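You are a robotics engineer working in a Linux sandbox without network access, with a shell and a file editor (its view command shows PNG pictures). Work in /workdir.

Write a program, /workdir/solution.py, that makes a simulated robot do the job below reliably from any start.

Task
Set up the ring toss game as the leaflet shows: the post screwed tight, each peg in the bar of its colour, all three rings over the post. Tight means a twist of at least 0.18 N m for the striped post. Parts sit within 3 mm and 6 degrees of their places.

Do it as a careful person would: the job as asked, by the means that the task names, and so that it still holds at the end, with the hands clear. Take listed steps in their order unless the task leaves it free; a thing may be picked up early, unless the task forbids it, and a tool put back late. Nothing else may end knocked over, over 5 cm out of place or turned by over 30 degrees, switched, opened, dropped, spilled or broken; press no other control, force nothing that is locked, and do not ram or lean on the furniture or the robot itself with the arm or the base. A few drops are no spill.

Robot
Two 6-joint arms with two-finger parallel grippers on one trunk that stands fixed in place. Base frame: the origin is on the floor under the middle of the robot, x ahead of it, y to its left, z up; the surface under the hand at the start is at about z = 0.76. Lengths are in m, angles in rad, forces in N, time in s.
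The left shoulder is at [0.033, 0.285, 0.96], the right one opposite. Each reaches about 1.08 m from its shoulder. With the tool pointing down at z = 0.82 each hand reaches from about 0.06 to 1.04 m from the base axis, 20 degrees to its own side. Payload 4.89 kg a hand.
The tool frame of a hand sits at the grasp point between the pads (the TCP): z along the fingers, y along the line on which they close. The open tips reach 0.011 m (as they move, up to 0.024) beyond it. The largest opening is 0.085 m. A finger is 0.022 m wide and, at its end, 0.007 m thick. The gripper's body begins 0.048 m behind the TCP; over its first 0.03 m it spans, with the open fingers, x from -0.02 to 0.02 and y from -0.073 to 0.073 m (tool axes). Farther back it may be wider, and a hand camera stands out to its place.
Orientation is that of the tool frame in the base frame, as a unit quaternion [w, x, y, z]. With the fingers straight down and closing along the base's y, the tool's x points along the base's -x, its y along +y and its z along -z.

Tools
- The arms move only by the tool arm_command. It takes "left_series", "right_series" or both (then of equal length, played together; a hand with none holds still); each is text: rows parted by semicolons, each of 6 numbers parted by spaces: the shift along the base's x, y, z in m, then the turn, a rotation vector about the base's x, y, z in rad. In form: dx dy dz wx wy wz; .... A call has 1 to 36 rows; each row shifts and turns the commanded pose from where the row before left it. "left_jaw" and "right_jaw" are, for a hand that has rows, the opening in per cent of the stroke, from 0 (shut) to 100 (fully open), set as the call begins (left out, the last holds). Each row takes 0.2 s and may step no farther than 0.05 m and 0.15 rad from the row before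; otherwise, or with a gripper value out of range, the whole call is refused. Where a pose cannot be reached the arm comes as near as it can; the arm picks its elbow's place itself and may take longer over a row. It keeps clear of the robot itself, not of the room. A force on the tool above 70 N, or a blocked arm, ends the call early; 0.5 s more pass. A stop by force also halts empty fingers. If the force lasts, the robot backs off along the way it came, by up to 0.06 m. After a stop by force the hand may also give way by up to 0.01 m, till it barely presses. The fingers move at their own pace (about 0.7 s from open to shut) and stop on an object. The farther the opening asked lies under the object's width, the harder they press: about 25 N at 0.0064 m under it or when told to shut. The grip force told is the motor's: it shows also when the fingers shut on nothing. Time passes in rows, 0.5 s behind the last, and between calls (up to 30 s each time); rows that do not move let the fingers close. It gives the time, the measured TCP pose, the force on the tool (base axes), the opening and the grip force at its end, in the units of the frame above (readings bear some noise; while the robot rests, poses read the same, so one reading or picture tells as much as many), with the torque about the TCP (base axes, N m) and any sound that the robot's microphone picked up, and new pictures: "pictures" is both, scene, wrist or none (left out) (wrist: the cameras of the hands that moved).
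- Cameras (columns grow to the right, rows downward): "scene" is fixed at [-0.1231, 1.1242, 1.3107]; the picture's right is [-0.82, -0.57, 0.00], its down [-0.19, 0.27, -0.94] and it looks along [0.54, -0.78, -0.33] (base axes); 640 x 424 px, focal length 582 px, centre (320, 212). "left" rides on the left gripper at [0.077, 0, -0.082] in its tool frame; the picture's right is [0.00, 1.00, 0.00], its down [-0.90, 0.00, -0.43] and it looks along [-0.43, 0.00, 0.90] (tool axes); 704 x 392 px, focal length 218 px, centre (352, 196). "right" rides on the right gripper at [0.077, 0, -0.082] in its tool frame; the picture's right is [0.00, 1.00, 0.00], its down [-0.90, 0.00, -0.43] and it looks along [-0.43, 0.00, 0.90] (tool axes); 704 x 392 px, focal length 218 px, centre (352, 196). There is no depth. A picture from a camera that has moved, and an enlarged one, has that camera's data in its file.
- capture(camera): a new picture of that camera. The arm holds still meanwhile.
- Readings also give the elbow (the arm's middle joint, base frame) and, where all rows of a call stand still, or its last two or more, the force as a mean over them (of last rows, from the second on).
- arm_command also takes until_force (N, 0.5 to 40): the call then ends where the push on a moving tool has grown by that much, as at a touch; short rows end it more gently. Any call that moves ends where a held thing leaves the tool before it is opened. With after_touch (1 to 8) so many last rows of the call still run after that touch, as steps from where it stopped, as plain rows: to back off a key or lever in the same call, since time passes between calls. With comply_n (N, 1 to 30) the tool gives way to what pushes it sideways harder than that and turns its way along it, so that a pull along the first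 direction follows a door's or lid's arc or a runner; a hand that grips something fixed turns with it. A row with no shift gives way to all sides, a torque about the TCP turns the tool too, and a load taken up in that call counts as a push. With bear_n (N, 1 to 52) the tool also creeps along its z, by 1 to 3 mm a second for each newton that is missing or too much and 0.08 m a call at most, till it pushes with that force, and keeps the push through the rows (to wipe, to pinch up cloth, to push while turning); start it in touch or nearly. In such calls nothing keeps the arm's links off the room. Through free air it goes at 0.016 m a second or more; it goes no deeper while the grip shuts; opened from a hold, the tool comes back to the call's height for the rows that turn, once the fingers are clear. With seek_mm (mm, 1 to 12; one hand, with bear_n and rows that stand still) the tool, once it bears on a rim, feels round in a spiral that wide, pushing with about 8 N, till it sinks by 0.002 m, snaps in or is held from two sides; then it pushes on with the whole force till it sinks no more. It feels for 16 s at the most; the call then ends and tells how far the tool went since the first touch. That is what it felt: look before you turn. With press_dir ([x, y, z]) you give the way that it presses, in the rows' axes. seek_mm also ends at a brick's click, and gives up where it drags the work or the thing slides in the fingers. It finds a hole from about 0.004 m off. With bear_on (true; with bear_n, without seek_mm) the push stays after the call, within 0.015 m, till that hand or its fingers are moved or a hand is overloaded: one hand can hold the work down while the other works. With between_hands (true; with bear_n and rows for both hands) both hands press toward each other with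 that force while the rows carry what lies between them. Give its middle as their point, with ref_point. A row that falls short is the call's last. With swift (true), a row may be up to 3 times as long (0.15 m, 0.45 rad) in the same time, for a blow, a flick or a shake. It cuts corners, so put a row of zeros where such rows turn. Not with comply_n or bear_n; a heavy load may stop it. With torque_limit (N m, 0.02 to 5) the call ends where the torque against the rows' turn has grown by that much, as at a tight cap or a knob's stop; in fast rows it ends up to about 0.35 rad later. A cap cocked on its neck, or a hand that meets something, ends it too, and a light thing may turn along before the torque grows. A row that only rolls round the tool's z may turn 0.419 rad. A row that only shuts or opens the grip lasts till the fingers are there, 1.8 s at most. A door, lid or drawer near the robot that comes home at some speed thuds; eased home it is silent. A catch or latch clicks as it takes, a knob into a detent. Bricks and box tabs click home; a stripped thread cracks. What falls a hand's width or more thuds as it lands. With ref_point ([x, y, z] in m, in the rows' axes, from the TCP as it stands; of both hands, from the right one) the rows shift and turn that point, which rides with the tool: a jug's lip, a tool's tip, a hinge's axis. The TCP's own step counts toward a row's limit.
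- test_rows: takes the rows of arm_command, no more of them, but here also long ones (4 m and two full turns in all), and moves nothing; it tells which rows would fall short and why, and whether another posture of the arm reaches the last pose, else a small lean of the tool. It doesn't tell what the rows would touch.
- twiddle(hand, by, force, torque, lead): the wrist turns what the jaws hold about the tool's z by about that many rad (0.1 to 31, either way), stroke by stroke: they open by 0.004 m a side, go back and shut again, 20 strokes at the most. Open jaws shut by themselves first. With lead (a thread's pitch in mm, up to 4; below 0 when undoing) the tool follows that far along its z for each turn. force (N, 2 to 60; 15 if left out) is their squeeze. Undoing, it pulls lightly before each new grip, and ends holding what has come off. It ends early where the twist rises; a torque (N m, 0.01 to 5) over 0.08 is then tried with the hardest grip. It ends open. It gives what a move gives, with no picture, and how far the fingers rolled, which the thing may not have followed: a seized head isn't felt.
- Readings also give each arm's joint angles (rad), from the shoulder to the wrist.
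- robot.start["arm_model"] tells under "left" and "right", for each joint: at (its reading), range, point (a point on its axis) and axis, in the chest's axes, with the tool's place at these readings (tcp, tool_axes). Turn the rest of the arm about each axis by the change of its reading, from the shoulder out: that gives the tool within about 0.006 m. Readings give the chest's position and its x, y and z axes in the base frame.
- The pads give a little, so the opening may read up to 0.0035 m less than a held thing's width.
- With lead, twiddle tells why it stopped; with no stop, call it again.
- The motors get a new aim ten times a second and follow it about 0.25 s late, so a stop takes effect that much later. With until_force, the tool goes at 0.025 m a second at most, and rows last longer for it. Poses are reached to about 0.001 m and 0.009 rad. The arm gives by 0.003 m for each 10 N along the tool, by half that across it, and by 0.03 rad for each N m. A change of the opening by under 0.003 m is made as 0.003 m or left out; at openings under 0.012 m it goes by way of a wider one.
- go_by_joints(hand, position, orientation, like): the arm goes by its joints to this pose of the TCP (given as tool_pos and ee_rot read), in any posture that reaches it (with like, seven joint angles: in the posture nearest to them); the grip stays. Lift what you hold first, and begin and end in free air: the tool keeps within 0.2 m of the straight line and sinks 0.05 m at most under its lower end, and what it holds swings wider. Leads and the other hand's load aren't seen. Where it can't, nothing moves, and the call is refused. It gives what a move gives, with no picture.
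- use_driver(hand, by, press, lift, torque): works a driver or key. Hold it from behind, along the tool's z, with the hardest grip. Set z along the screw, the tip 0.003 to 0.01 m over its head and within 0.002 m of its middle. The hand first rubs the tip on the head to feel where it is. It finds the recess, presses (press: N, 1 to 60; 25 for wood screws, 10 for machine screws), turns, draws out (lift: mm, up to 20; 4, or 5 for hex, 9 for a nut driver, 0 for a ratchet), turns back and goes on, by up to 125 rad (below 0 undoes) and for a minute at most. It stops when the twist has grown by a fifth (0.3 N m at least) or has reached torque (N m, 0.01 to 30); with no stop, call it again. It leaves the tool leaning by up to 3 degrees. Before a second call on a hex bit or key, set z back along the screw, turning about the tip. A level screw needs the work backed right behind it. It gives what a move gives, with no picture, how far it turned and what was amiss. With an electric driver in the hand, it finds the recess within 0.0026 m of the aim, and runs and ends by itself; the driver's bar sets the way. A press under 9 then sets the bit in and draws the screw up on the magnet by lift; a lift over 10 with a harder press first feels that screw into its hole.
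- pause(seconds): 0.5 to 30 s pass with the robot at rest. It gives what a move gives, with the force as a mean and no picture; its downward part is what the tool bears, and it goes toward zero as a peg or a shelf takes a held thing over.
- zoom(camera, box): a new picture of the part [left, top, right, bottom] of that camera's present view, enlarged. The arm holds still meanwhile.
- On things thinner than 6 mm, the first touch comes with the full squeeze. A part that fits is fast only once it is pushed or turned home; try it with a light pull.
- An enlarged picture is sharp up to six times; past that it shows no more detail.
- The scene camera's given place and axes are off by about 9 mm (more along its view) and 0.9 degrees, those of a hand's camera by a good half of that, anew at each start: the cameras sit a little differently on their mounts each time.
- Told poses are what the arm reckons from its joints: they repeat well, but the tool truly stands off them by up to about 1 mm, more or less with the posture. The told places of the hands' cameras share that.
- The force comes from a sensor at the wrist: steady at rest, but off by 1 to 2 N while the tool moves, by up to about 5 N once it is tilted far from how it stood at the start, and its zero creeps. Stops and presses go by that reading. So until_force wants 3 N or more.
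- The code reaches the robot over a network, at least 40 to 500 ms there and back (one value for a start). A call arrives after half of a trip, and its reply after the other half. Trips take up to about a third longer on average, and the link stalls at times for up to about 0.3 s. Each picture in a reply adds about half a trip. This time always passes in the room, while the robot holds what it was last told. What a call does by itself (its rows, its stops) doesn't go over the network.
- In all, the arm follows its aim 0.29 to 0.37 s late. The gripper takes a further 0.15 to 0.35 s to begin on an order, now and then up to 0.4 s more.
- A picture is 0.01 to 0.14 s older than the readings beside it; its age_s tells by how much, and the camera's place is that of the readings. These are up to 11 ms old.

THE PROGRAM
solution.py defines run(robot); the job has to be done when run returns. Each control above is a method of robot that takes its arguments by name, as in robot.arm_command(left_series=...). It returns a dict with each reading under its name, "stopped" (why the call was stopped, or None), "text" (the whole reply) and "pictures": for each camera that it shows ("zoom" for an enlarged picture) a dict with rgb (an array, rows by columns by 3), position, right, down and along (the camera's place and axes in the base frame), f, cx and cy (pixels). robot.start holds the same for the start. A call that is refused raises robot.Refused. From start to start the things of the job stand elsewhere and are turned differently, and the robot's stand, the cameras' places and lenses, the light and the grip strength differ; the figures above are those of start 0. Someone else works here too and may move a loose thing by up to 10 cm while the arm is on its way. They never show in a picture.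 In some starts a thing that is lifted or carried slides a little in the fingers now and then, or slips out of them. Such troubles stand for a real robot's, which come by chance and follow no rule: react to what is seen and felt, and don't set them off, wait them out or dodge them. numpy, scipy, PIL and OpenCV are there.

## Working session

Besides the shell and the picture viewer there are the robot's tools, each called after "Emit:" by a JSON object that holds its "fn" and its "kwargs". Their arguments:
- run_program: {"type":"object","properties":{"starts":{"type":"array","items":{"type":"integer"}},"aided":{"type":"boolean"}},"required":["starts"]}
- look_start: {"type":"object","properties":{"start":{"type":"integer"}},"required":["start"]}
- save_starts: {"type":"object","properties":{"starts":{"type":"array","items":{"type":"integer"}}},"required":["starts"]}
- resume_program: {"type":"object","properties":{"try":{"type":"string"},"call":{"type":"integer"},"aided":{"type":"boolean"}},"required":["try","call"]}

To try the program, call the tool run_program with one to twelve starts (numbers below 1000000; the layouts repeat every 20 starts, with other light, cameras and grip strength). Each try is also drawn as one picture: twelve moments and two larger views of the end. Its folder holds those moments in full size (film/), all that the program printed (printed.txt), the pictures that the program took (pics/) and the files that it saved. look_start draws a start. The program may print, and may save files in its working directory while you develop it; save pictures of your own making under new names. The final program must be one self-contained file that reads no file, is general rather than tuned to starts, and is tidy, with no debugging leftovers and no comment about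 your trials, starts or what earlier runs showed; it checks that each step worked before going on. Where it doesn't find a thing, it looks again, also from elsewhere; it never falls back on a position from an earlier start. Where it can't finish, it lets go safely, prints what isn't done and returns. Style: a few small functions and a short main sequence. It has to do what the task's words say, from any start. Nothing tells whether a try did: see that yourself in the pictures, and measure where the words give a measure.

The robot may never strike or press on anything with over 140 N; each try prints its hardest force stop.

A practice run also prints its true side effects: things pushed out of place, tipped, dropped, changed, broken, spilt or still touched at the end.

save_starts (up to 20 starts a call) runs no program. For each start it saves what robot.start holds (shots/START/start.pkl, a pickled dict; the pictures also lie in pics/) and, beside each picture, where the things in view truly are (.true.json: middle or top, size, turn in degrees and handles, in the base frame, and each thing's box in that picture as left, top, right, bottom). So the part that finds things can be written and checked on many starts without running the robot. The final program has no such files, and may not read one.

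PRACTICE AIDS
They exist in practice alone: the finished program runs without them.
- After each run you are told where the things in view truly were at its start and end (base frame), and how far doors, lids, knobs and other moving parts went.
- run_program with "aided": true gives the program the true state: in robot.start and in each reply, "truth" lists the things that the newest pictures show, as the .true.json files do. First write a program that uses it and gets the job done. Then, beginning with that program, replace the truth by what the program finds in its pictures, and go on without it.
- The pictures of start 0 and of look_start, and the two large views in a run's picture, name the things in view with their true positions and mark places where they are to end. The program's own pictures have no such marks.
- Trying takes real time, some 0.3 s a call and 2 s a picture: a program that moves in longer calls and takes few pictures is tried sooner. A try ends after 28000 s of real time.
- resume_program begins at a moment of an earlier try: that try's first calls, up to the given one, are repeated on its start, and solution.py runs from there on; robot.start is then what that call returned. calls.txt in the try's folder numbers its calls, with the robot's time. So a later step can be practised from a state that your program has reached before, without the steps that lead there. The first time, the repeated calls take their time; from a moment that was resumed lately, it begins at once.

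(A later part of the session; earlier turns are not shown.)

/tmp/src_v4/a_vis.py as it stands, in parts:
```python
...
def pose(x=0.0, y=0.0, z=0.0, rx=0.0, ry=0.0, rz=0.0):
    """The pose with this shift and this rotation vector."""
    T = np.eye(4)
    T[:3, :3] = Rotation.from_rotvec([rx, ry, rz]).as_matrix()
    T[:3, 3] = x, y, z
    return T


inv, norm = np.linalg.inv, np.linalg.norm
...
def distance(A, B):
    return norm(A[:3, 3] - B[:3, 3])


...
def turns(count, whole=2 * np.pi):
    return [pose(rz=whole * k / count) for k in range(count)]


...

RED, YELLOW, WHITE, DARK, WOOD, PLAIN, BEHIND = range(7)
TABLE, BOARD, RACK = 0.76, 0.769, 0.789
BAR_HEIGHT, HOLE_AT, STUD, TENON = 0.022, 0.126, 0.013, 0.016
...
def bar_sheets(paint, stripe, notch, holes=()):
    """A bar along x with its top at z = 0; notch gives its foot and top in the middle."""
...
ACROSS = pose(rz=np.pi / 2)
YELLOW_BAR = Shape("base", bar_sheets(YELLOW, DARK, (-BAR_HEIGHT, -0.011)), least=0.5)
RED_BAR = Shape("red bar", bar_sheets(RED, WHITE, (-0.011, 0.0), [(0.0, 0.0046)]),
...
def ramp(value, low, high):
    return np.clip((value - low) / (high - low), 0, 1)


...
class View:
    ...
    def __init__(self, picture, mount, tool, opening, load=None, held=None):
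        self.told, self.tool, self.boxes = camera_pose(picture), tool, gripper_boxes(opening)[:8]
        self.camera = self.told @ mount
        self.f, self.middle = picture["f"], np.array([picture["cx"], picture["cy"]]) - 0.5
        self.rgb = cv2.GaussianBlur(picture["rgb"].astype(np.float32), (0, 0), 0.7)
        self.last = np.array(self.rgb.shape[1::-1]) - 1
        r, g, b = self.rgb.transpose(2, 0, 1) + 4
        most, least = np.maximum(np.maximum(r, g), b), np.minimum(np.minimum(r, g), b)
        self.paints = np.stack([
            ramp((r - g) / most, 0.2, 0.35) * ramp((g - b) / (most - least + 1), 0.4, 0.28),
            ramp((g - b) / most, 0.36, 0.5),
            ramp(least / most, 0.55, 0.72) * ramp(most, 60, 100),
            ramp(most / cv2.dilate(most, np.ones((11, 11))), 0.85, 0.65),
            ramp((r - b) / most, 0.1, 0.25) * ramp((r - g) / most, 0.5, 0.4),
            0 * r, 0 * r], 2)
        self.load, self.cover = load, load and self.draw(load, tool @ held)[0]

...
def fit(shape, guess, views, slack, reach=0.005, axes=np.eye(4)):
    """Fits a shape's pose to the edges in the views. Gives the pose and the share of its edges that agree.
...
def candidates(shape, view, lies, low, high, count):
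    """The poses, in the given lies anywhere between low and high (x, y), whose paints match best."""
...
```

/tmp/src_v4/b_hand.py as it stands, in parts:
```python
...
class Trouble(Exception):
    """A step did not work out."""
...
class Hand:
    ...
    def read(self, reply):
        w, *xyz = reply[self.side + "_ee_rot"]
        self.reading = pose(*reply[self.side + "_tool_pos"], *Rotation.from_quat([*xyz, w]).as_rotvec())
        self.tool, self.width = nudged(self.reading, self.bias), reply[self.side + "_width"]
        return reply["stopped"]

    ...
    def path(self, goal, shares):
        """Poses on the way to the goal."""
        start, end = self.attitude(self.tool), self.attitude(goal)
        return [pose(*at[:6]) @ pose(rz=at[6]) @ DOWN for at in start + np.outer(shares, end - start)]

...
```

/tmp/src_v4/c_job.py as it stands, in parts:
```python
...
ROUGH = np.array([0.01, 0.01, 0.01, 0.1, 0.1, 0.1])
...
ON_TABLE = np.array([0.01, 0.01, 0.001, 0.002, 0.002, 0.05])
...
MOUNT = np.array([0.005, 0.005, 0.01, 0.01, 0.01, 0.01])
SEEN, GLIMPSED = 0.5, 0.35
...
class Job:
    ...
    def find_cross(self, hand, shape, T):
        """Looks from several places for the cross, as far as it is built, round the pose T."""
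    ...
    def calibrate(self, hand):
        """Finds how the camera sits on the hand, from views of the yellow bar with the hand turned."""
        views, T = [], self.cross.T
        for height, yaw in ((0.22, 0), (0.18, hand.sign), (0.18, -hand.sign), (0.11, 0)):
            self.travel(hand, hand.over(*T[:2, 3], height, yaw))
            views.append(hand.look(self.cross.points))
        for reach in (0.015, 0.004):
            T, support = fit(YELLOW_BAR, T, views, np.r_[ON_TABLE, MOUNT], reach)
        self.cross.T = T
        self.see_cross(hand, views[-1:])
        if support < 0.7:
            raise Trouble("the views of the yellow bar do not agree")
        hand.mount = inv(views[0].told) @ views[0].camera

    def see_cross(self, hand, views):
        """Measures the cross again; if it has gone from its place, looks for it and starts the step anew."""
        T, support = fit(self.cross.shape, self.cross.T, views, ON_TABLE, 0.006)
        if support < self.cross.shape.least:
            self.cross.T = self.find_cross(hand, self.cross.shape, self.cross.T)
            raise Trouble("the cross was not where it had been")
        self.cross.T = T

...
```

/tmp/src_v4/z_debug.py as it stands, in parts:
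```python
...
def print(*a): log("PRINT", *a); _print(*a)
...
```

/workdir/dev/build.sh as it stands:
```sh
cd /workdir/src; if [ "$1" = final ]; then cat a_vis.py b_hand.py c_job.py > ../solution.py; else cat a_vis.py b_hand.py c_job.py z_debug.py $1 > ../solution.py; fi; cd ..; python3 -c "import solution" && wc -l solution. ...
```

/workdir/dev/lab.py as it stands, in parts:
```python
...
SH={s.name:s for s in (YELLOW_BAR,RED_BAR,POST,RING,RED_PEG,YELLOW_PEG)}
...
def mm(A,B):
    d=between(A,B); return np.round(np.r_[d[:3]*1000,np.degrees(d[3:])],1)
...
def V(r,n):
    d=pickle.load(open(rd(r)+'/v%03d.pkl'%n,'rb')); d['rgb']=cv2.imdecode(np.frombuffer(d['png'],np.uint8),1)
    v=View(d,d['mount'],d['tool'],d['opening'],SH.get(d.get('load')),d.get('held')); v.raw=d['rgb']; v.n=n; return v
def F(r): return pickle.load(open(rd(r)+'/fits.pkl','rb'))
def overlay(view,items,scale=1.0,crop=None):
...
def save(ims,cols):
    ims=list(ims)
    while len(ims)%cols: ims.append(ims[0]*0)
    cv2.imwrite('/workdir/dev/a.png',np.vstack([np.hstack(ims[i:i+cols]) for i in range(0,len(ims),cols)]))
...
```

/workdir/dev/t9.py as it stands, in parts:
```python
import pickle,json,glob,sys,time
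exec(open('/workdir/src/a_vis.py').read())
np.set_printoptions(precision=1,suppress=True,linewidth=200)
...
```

View /workdir/dev/a.png

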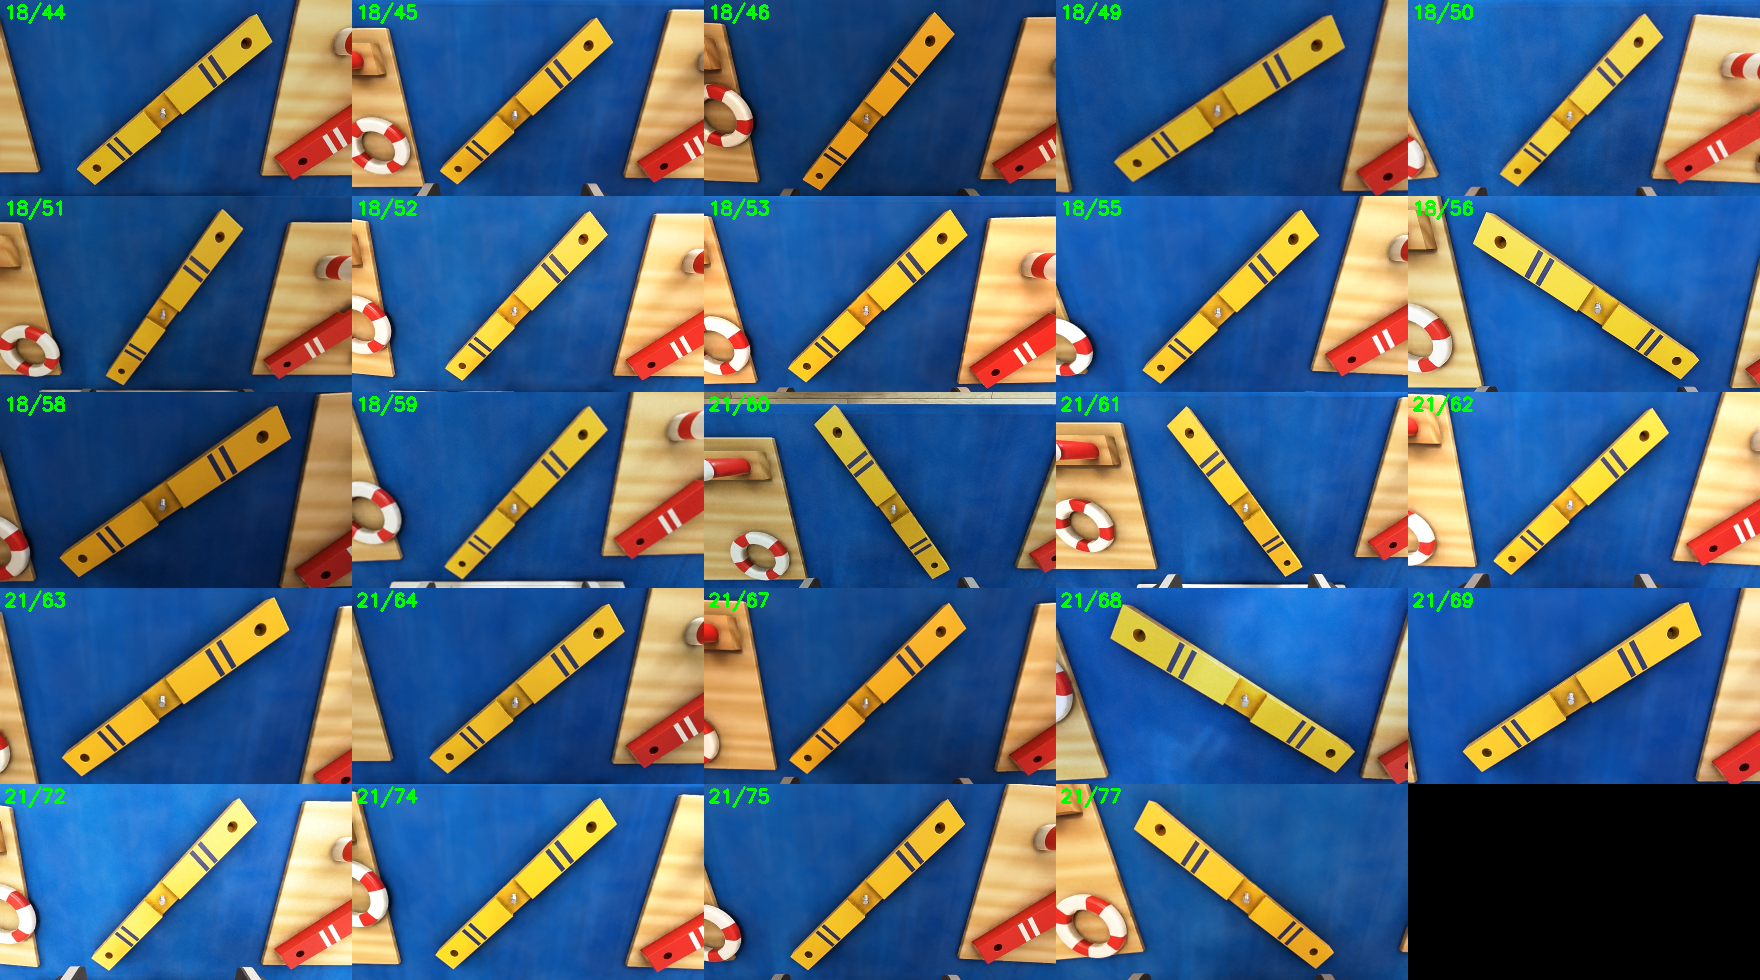

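```bash
cd /workdir; python3 - <<'E'
p='src/a_vis.py'; s=open(p).read()
s=s.replace("RED, YELLOW, WHITE, DARK, WOOD, PLAIN, BEHIND = range(7)","RED, YELLOW, GLOSSY_YELLOW, WHITE, DARK, WOOD, PLAIN, BEHIND = range(8)")
s=s.replace("bar_sheets(YELLOW, DARK,","bar_sheets(GLOSSY_YELLOW, DARK,")
s=s.replace("""            ramp((g - b) / most, 0.36, 0.5),
""","""            ramp((g - b) / most, 0.36, 0.5),
            ramp((g - b) / most, 0.1, 0.25),
""")
open(p,'w').write(s)
E
cat > /tmp/t4.py <<'E'
exec(open('/workdir/dev/lab.py').read().split("if __name__")[0])
from multiprocessing import Pool
def one(d):
    r=os.path.basename(d); r='%d/%s'%(int(r[:3]),r.split('start')[1])
    fits=F(r); out=[]
    cal=[f for f in fits if f[0]=='calibrate' and f[5]>0.01][:2]
    old=[f for f in fits if f[0]=='calibrate' and f[5]<0.01][:2]
    for f,o in zip(cal,old):
        vs=[V(r,n) for n in f[3]]; T=f[2]
        for reach in (0.015,0.004): T,s=fit(YELLOW_BAR,T,vs,np.r_[ON_TABLE,MOUNT],reach)
        s1=fit(YELLOW_BAR,T,vs[-1:],ON_TABLE,0.006)[1]
        out.append(f"{o[8]:.2f}->{s:.2f}/{s1:.2f} {mm(o[7],T)[[0,1,2,5]]}")
    v=V(r,1); lies=[pose(z=TABLE+BAR_HEIGHT,rz=-np.pi/2)@t for t in turns(45,np.pi)]
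    g=candidates(YELLOW_BAR,v,lies,(0.3,-0.4),(1.0,0.4),8)
    ff=sorted([fit(YELLOW_BAR,x,[v],ROUGH,0.006) for x in g],key=lambda f:-f[1])
    out.append(' '.join(f"{s:.2f}({1000*distance(t,T):.0f})" for t,s in ff[:4]))
    return r,out
with Pool(8) as p:
    for r,o in p.map(one,sorted(glob.glob('/workdir/runs/021_*')+glob.glob('/workdir/runs/018_*'))): print(r,' | '.join(o))
E
OMP_NUM_THREADS=1 python3 /tmp/t4.py
```

```text
18/44 0.95->0.97/0.95 [-0.  0. -0. -0.] | 0.92->0.96/0.93 [-0.  0.  0.  0.] | 0.93(12) 0.56(9) 0.28(46) 0.25(254)
18/45 0.93->0.97/0.95 [-0.  0. -0. -0.] | 0.91->0.97/0.93 [-0.  0.  0. -0.] | 0.81(8) 0.66(6) 0.27(285) 0.25(292)
18/46 0.95->0.97/0.95 [-0.  0.  0.  0.] | 0.94->0.97/0.95 [-0.  0. -0. -0.] | 0.97(12) 0.46(30) 0.24(306) 0.24(334)
18/49 0.84->0.94/0.90 [-0.1  0.   0.  -0. ] | 0.93->0.97/0.92 [ 0.  0. -0. -0.] | 0.84(3) 0.17(68) 0.17(371) 0.16(341)
18/50 0.82->0.95/0.92 [-0.  0. -0. -0.] | 0.83->0.95/0.92 [-0.1 -0.   0.   0. ] | 0.84(4) 0.40(12) 0.29(34) 0.21(13)
18/51 0.90->0.95/0.94 [-0. -0.  0. -0.] | 0.89->0.95/0.94 [ 0. -0. -0.  0.] | 0.92(6) 0.41(8) 0.37(38) 0.19(291)
18/52 0.92->0.96/0.95 [-0.  0.  0. -0.] | 0.84->0.92/0.89 [-0. -0.  0.  0.] | 0.54(5) 0.53(17) 0.31(308) 0.24(291)
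18/53 0.93->0.97/0.94 [-0.  0. -0. -0.] | 0.91->0.97/0.94 [-0.  0.  0. -0.] | 0.94(4) 0.48(8) 0.29(55) 0.21(231)
18/55 0.75->0.77/0.24 [-0.  0.  0.  0.] | 0.23->0.29/0.37 [ 7.3 -7.5  0.1  0.1] | 0.94(20) 0.24(332) 0.21(63) 0.19(315)
18/56 0.94->0.97/0.93 [ 0. -0. -0. -0.] | 0.91->0.95/0.91 [-0.  0.  0. -0.] | 0.96(6) 0.49(13) 0.29(276) 0.23(68)
18/58 0.91->0.95/0.92 [-0.  0.  0. -0.] | 0.94->0.97/0.93 [ 0.  0. -0. -0.] | 0.97(6) 0.21(318) 0.19(289) 0.16(302)
18/59 0.88->0.93/0.89 [-0.  0.  0.  0.] | 0.95->0.97/0.95 [-0.  0.  0.  0.] | 0.85(5) 0.22(313) 0.16(312) 0.16(348)
21/60 0.95->0.97/0.95 [-0. -0. -0.  0.] | 0.91->0.95/0.93 [-0.  0. -0. -0.] | 0.48(12) 0.26(264) 0.25(313) 0.18(385)
21/61 0.94->0.96/0.95 [-0. -0. -0.  0.] | 0.93->0.95/0.93 [-0.  0.  0.  0.] | 0.97(10) 0.41(18) 0.18(317) 0.16(283)
21/62 0.93->0.96/0.94 [-0.  0. -0.  0.] | 0.86->0.95/0.94 [-0.1 -0.  -0.  -0. ] | 0.94(11) 0.17(214) 0.17(230) 0.16(200)
21/63 0.91->0.95/0.92 [-0.  0.  0. -0.] | 0.91->0.96/0.94 [-0.  0. -0.  0.] | 0.92(10) 0.34(46) 0.33(42) 0.21(350)
21/64 0.92->0.96/0.94 [-0.  0.  0.  0.] | 0.94->0.97/0.94 [-0.  0. -0. -0.] | 0.92(3) 0.55(12) 0.25(253) 0.20(39)
21/67 0.91->0.96/0.92 [-0. -0.  0. -0.] | 0.90->0.96/0.93 [-0.  0.  0. -0.] | 0.94(6) 0.19(197) 0.19(286) 0.15(286)
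21/68 0.91->0.95/0.89 [ 0. -0. -0. -0.] | 0.92->0.96/0.91 [-0. -0. -0.  0.] | 0.95(3) 0.52(11) 0.23(332) 0.22(318)
21/69 0.92->0.96/0.93 [ 0.  0.  0. -0.] | 0.90->0.94/0.92 [-0. -0.  0. -0.] | 0.95(6) 0.48(16) 0.22(330) 0.20(356)
21/72 0.78->0.96/0.96 [-0.  0. -0.  0.] | 0.50->0.94/0.92 [0. 0. 0. 0.] | 0.95(3) 0.46(10) 0.30(327) 0.29(306)
21/74 0.92->0.96/0.95 [ 0.  0.  0. -0.] | 0.93->0.96/0.93 [-0.  0. -0.  0.] | 0.94(3) 0.46(15) 0.32(244) 0.30(306)
21/75 0.94->0.97/0.94 [ 0.  0. -0. -0.] | 0.88->0.94/0.91 [-0. -0. -0. -0.] | 0.97(2) 0.28(340) 0.21(252) 0.19(66)
21/77 0.93->0.95/0.91 [-0. -0. -0.  0.] | 0.91->0.95/0.91 [-0.  0.  0.  0.] | 0.95(10) 0.18(309) 0.16(250) 0.16(317)
```

```bash
cd /workdir; cat > /tmp/t5.py <<'E'
exec(open('/workdir/dev/lab.py').read().split("if __name__")[0])
ims=[]
for r in ('21/60','18/52','18/45','18/50'):
    v=V(r,1); lies=[pose(z=TABLE+BAR_HEIGHT,rz=-np.pi/2)@t for t in turns(45,np.pi)]
    g=candidates(YELLOW_BAR,v,lies,(0.3,-0.4),(1.0,0.4),8)
    ff=sorted([(*fit(YELLOW_BAR,x,[v],ROUGH,0.006),x) for x in g],key=lambda f:-f[1])
    T,s,x=ff[0]; print(r,s,mm(x,T),[round(f[8],2) for f in F(r)[:8]])
    T2,s2=fit(YELLOW_BAR,T,[v],ROUGH,0.006); print('   again',s2,mm(T,T2))
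    T2,s2=fit(YELLOW_BAR,x,[v],ROUGH,0.012); print('   wide',s2,mm(x,T2))
    ims.append(overlay(v,[(YELLOW_BAR,T)],2.5,(700,500)))
save(ims,2)
E
OMP_NUM_THREADS=1 python3 /tmp/t5.py
```

```text
21/60 0.48026315789473684 [ 0.7 -1.2 -1.  -0.4 -0.2  0.6] [np.float64(0.94), np.float64(0.44), np.float64(0.16), np.float64(0.1), np.float64(0.11), np.float64(0.2), np.float64(0.27), np.float64(0.18)]
   again 0.49019607843137253 [ 0.2 -0.5 -0.2 -0.2 -0.2 -0.2]
   wide 0.4935064935064935 [ 0.6 -1.  -1.  -0.5 -0.2  0.7]
18/52 0.5405405405405406 [ 1.6 -2.4 -2.   2.3 -0.4  0.5] [np.float64(0.41), np.float64(0.9), np.float64(0.13), np.float64(0.17), np.float64(0.91), np.float64(0.92), np.float64(0.83), np.float64(0.84)]
   again 0.5333333333333333 [ 1.6 -0.  -2.   1.1 -1.  -0.1]
   wide 0.54421768707483 [ 2.5 -2.5 -2.9  2.  -0.   0.6]
18/45 0.8130841121495327 [ 6.3  2.8  0.2 -3.  -3.5  2.8] [np.float64(0.8), np.float64(0.79), np.float64(0.36), np.float64(0.16), np.float64(0.91), np.float64(0.93), np.float64(0.9), np.float64(0.91)]
   again 0.8113207547169812 [ 1.2 -0.1 -2.3 -0.9 -0.7 -0.3]
   wide 0.9243697478991597 [ 8.3  4.7 -9.4  1.2  1.3  4.6]
18/50 0.8426966292134831 [ 0.6 -0.4 -0.7 -0.5  1.  -0.6] [np.float64(0.83), np.float64(0.57), np.float64(0.41), np.float64(0.38), np.float64(0.81), np.float64(0.82), np.float64(0.82), np.float64(0.83)]
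   again 0.8555555555555555 [ 0.2 -0.  -0.4 -0.6  0.7  0. ]
   wide 0.8681318681318682 [ 0.6 -0.3 -0.7 -0.7  1.2 -0.6]
```

View /workdir/dev/a.png

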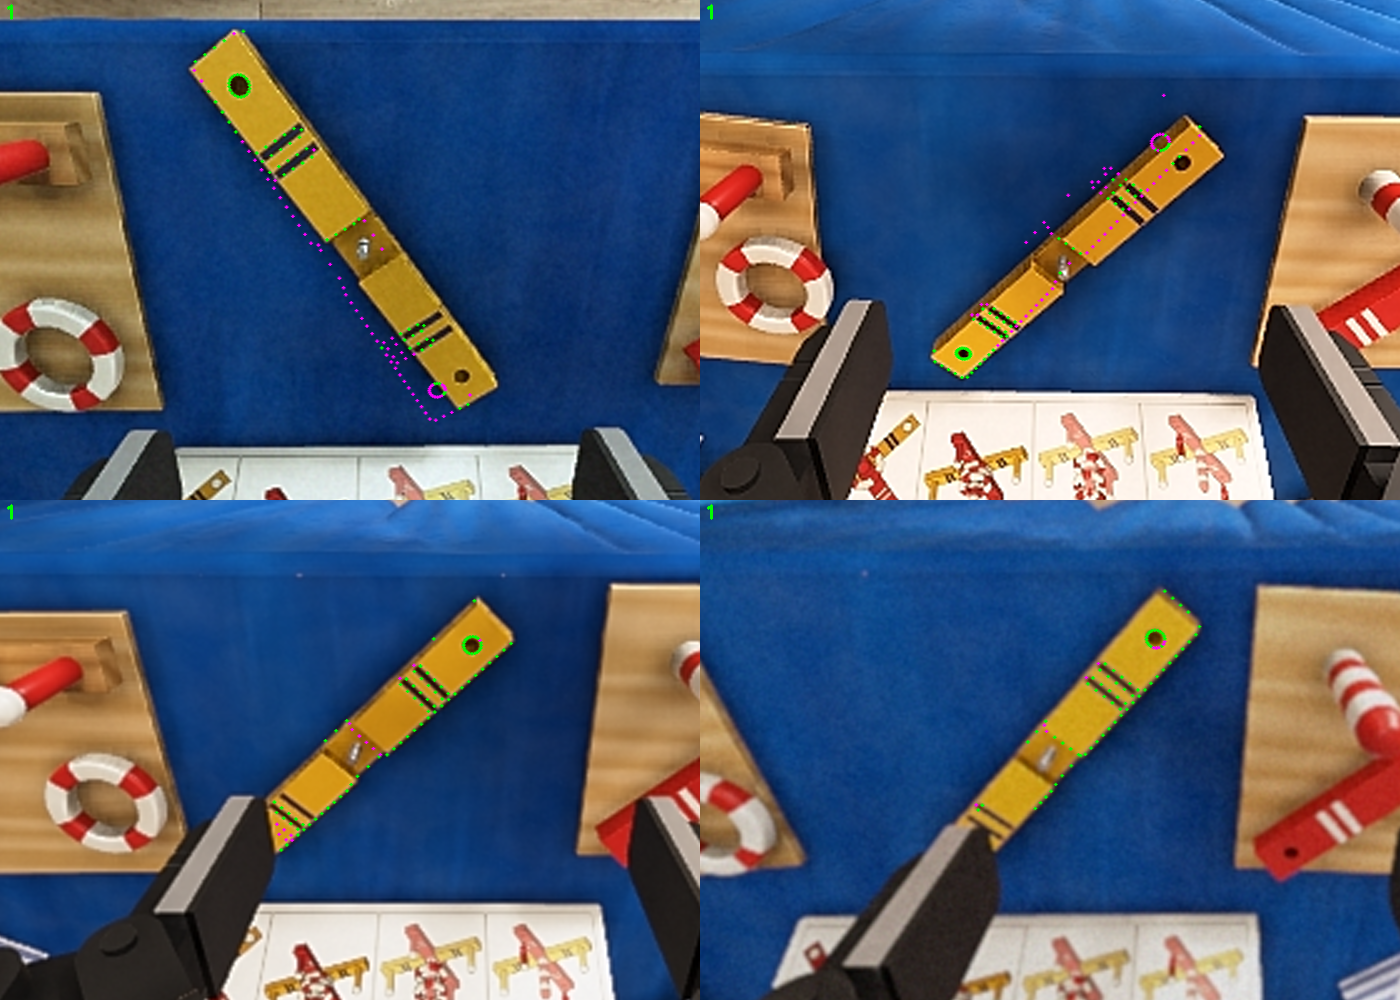

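```bash
cd /workdir; cat > /tmp/t6.py <<'E'
exec(open('/workdir/dev/lab.py').read().split("if __name__")[0])
from multiprocessing import Pool
def one(d):
    r=os.path.basename(d); r='%d/%s'%(int(r[:3]),r.split('start')[1])
    out=[]
    try: v=V(r,1)
    except Exception: return r,None
    base=v.paints.copy()
    for mode in range(4):
      v.paints=base.copy()
      R,G,B=v.rgb.transpose(2,0,1)+4
      if mode&1: v.paints[...,DARK]*=ramp((B-R)/np.maximum(B,R),0.7,0.5)
      if mode&2: v.paints[...,GLOSSY_YELLOW]=base[...,YELLOW]
      for off in (0,0.035):
        lies=[pose(z=TABLE+BAR_HEIGHT,rz=-np.pi/2+off)@t for t in turns(45,np.pi)]
        g=candidates(YELLOW_BAR,v,lies,(0.3+off/30,-0.4),(1.0,0.4),8)
        out.append(max([fit(YELLOW_BAR,x,[v],ROUGH,0.006)[1] for x in g]+[0]))
    return r,out
with Pool(8) as p:
    res=[x for x in p.map(one,sorted(glob.glob('/workdir/runs/021_*')+glob.glob('/workdir/runs/01[345789]_*'))) if x[1]]
for r,o in res:
    if min(o)<0.8: print(r,np.round(o,2))
a=np.array([o for r,o in res]); print(len(a),(a<0.7).sum(0),a.mean(0))
E
OMP_NUM_THREADS=1 python3 /tmp/t6.py; nproc
```

```text
Still running in the background as job /tmp/bash_jobs.1000/6782a218781a (pid 5351).
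```

```bash
nproc; uptime; ps aux --sort=-%cpu | head -5; ls -d /workdir/runs/01[345789]_* | wc -l
```

```text
2
 21:44:55 up  5:26,  0 users,  load average: 8.05, 7.20, 4.28
USER       PID %CPU %MEM    VSZ   RSS TTY      STAT START   TIME COMMAND
37
```

```bash
cat /tmp/bash_jobs.1000/6782a218781a/stdout
```

```text
14/1 [0.51 0.62 0.23 0.86 0.43 0.52 0.44 0.82]
14/14 [0.95 0.94 0.94 0.95 0.93 0.54 0.93 0.94]
15/20 [0.28 0.96 0.28 0.97 0.34 0.96 0.97 0.97]
15/26 [0.91 0.46 0.92 0.93 0.88 0.38 0.91 0.9 ]
15/32 [0.5  0.89 0.83 0.89 0.5  0.8  0.79 0.78]
15/34 [0.87 0.87 0.87 0.87 0.77 0.75 0.77 0.75]
17/1 [0.49 0.86 0.36 0.86 0.44 0.82 0.43 0.81]
17/3 [0.73 0.87 0.73 0.87 0.49 0.82 0.71 0.82]
17/7 [0.24 0.21 0.92 0.92 0.85 0.85 0.86 0.85]
18/49 [0.84 0.84 0.84 0.84 0.78 0.78 0.78 0.78]
18/52 [0.54 0.95 0.95 0.95 0.9  0.91 0.9  0.9 ]
19/45 [0.92 0.8  0.92 0.8  0.89 0.79 0.78 0.79]
21/60 [0.48 0.95 0.95 0.95 0.94 0.94 0.94 0.94]
21/62 [0.94 0.44 0.94 0.94 0.91 0.47 0.91 0.91]
21/63 [0.92 0.68 0.92 0.94 0.89 0.88 0.89 0.89]
21/64 [0.92 0.51 0.92 0.92 0.89 0.89 0.89 0.89]
21/67 [0.94 0.94 0.94 0.94 0.71 0.74 0.73 0.74]
21/68 [0.95 0.95 0.97 0.97 0.94 0.47 0.94 0.95]
48 [7 6 3 0 5 5 2 0] [0.8525 0.869  0.8847 0.9248 0.8554 0.8509 0.8787 0.8961]
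2
```

```bash
cd /workdir; python3 - <<'E'
p='src/a_vis.py'; s=open(p).read()
s=s.replace("ramp(most / cv2.dilate(most, np.ones((11, 11))), 0.85, 0.65),","ramp(most / cv2.dilate(most, np.ones((11, 11))), 0.85, 0.65) * ramp((b - r) / most, 0.7, 0.5),")
open(p,'w').write(s)
p='src/c_job.py'; s=open(p).read()
s=s.replace("""        self.cross.T = T
        self.see_cross(hand, views[-1:])
        if support < 0.7:
            raise Trouble("the views of the yellow bar do not agree")
        hand.mount = inv(views[0].told) @ views[0].camera
""","""        if support < 0.7 or fit(YELLOW_BAR, T, views[-1:], ON_TABLE)[1] < SEEN:
            self.cross.T = self.find_cross(hand, YELLOW_BAR, T)
            raise Trouble("the views of the yellow bar do not agree")
        self.cross.T, hand.mount = T, inv(views[0].told) @ views[0].camera
""")
open(p,'w').write(s)
E
cat > /tmp/t7.py <<'E'
exec(open('/workdir/dev/lab.py').read().split("if __name__")[0])
from multiprocessing import Pool
def one(r):
    fits=F(r); out=[]
    for f in fits:
        if f[0]=='see_cross' and f[1] in('base0','base1','base2','base3','base4','base5') or (f[1]=='red bar' and f[0] in('see_part','refine')):
            vs=[V(r,n) for n in f[3]]
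            if not np.any(vs[0].camera!=vs[0].told): continue
            T,s=fit(SH[f[1]],f[2],vs,np.array(f[4]),f[5],f[6])
            out.append((f[1]=='red bar',f[8],s,*np.abs(mm(f[7],T)[[0,1,5]])))
    return r,np.array(out)
with Pool(2) as p:
    for r,o in p.map(one,['21/60','21/68','18/58','18/50','21/62','21/67']):
        for k in (0,1):
            a=o[o[:,0]==k]; print(r,k,len(a),'min',a[:,1:3].min(0),'mean',a[:,1:3].mean(0),'worst drop',(a[:,2]-a[:,1]).min().round(2),'move',a[:,3:].max(0))
E
OMP_NUM_THREADS=1 timeout 550 python3 /tmp/t7.py
```

```text
21/60 0 23 min [0.6285 0.6281] mean [0.7937 0.8166] worst drop -0.0 move [0.  0.1 0. ]
21/60 1 11 min [0.8651 0.8651] mean [0.9265 0.9265] worst drop 0.0 move [0. 0. 0.]
21/68 0 21 min [0.6118 0.6   ] mean [0.7909 0.8053] worst drop -0.02 move [0.  0.1 0. ]
21/68 1 11 min [0.8737 0.8737] mean [0.9338 0.9338] worst drop 0.0 move [0. 0. 0.]
18/58 0 27 min [0.6107 0.623 ] mean [0.7899 0.8126] worst drop -0.01 move [0.1 0.1 0.7]
18/58 1 11 min [0.8746 0.8746] mean [0.9324 0.9324] worst drop 0.0 move [0. 0. 0.]
18/50 0 20 min [0.5468 0.5768] mean [0.7389 0.7686] worst drop -0.0 move [0.2 0.  0.3]
18/50 1 11 min [0.7937 0.7937] mean [0.8888 0.8888] worst drop 0.0 move [0. 0. 0.]
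21/62 0 23 min [0.4419 0.5046] mean [0.7231 0.7577] worst drop 0.01 move [0.1 0.1 0.2]
21/62 1 11 min [0.6692 0.6692] mean [0.8939 0.8939] worst drop 0.0 move [0. 0. 0.]
21/67 0 25 min [0.5149 0.5502] mean [0.775  0.7989] worst drop -0.04 move [0.  0.1 0.2]
21/67 1 11 min [0.7937 0.7937] mean [0.918 0.918] worst drop 0.0 move [0. 0. 0.]
```

```bash
cd /workdir; sh dev/build.sh; rm -rf /tmp/src_v5; cp -r src /tmp/src_v5; wc -l solution.py
```

```text
1145 solution.py
1145 solution.py
```

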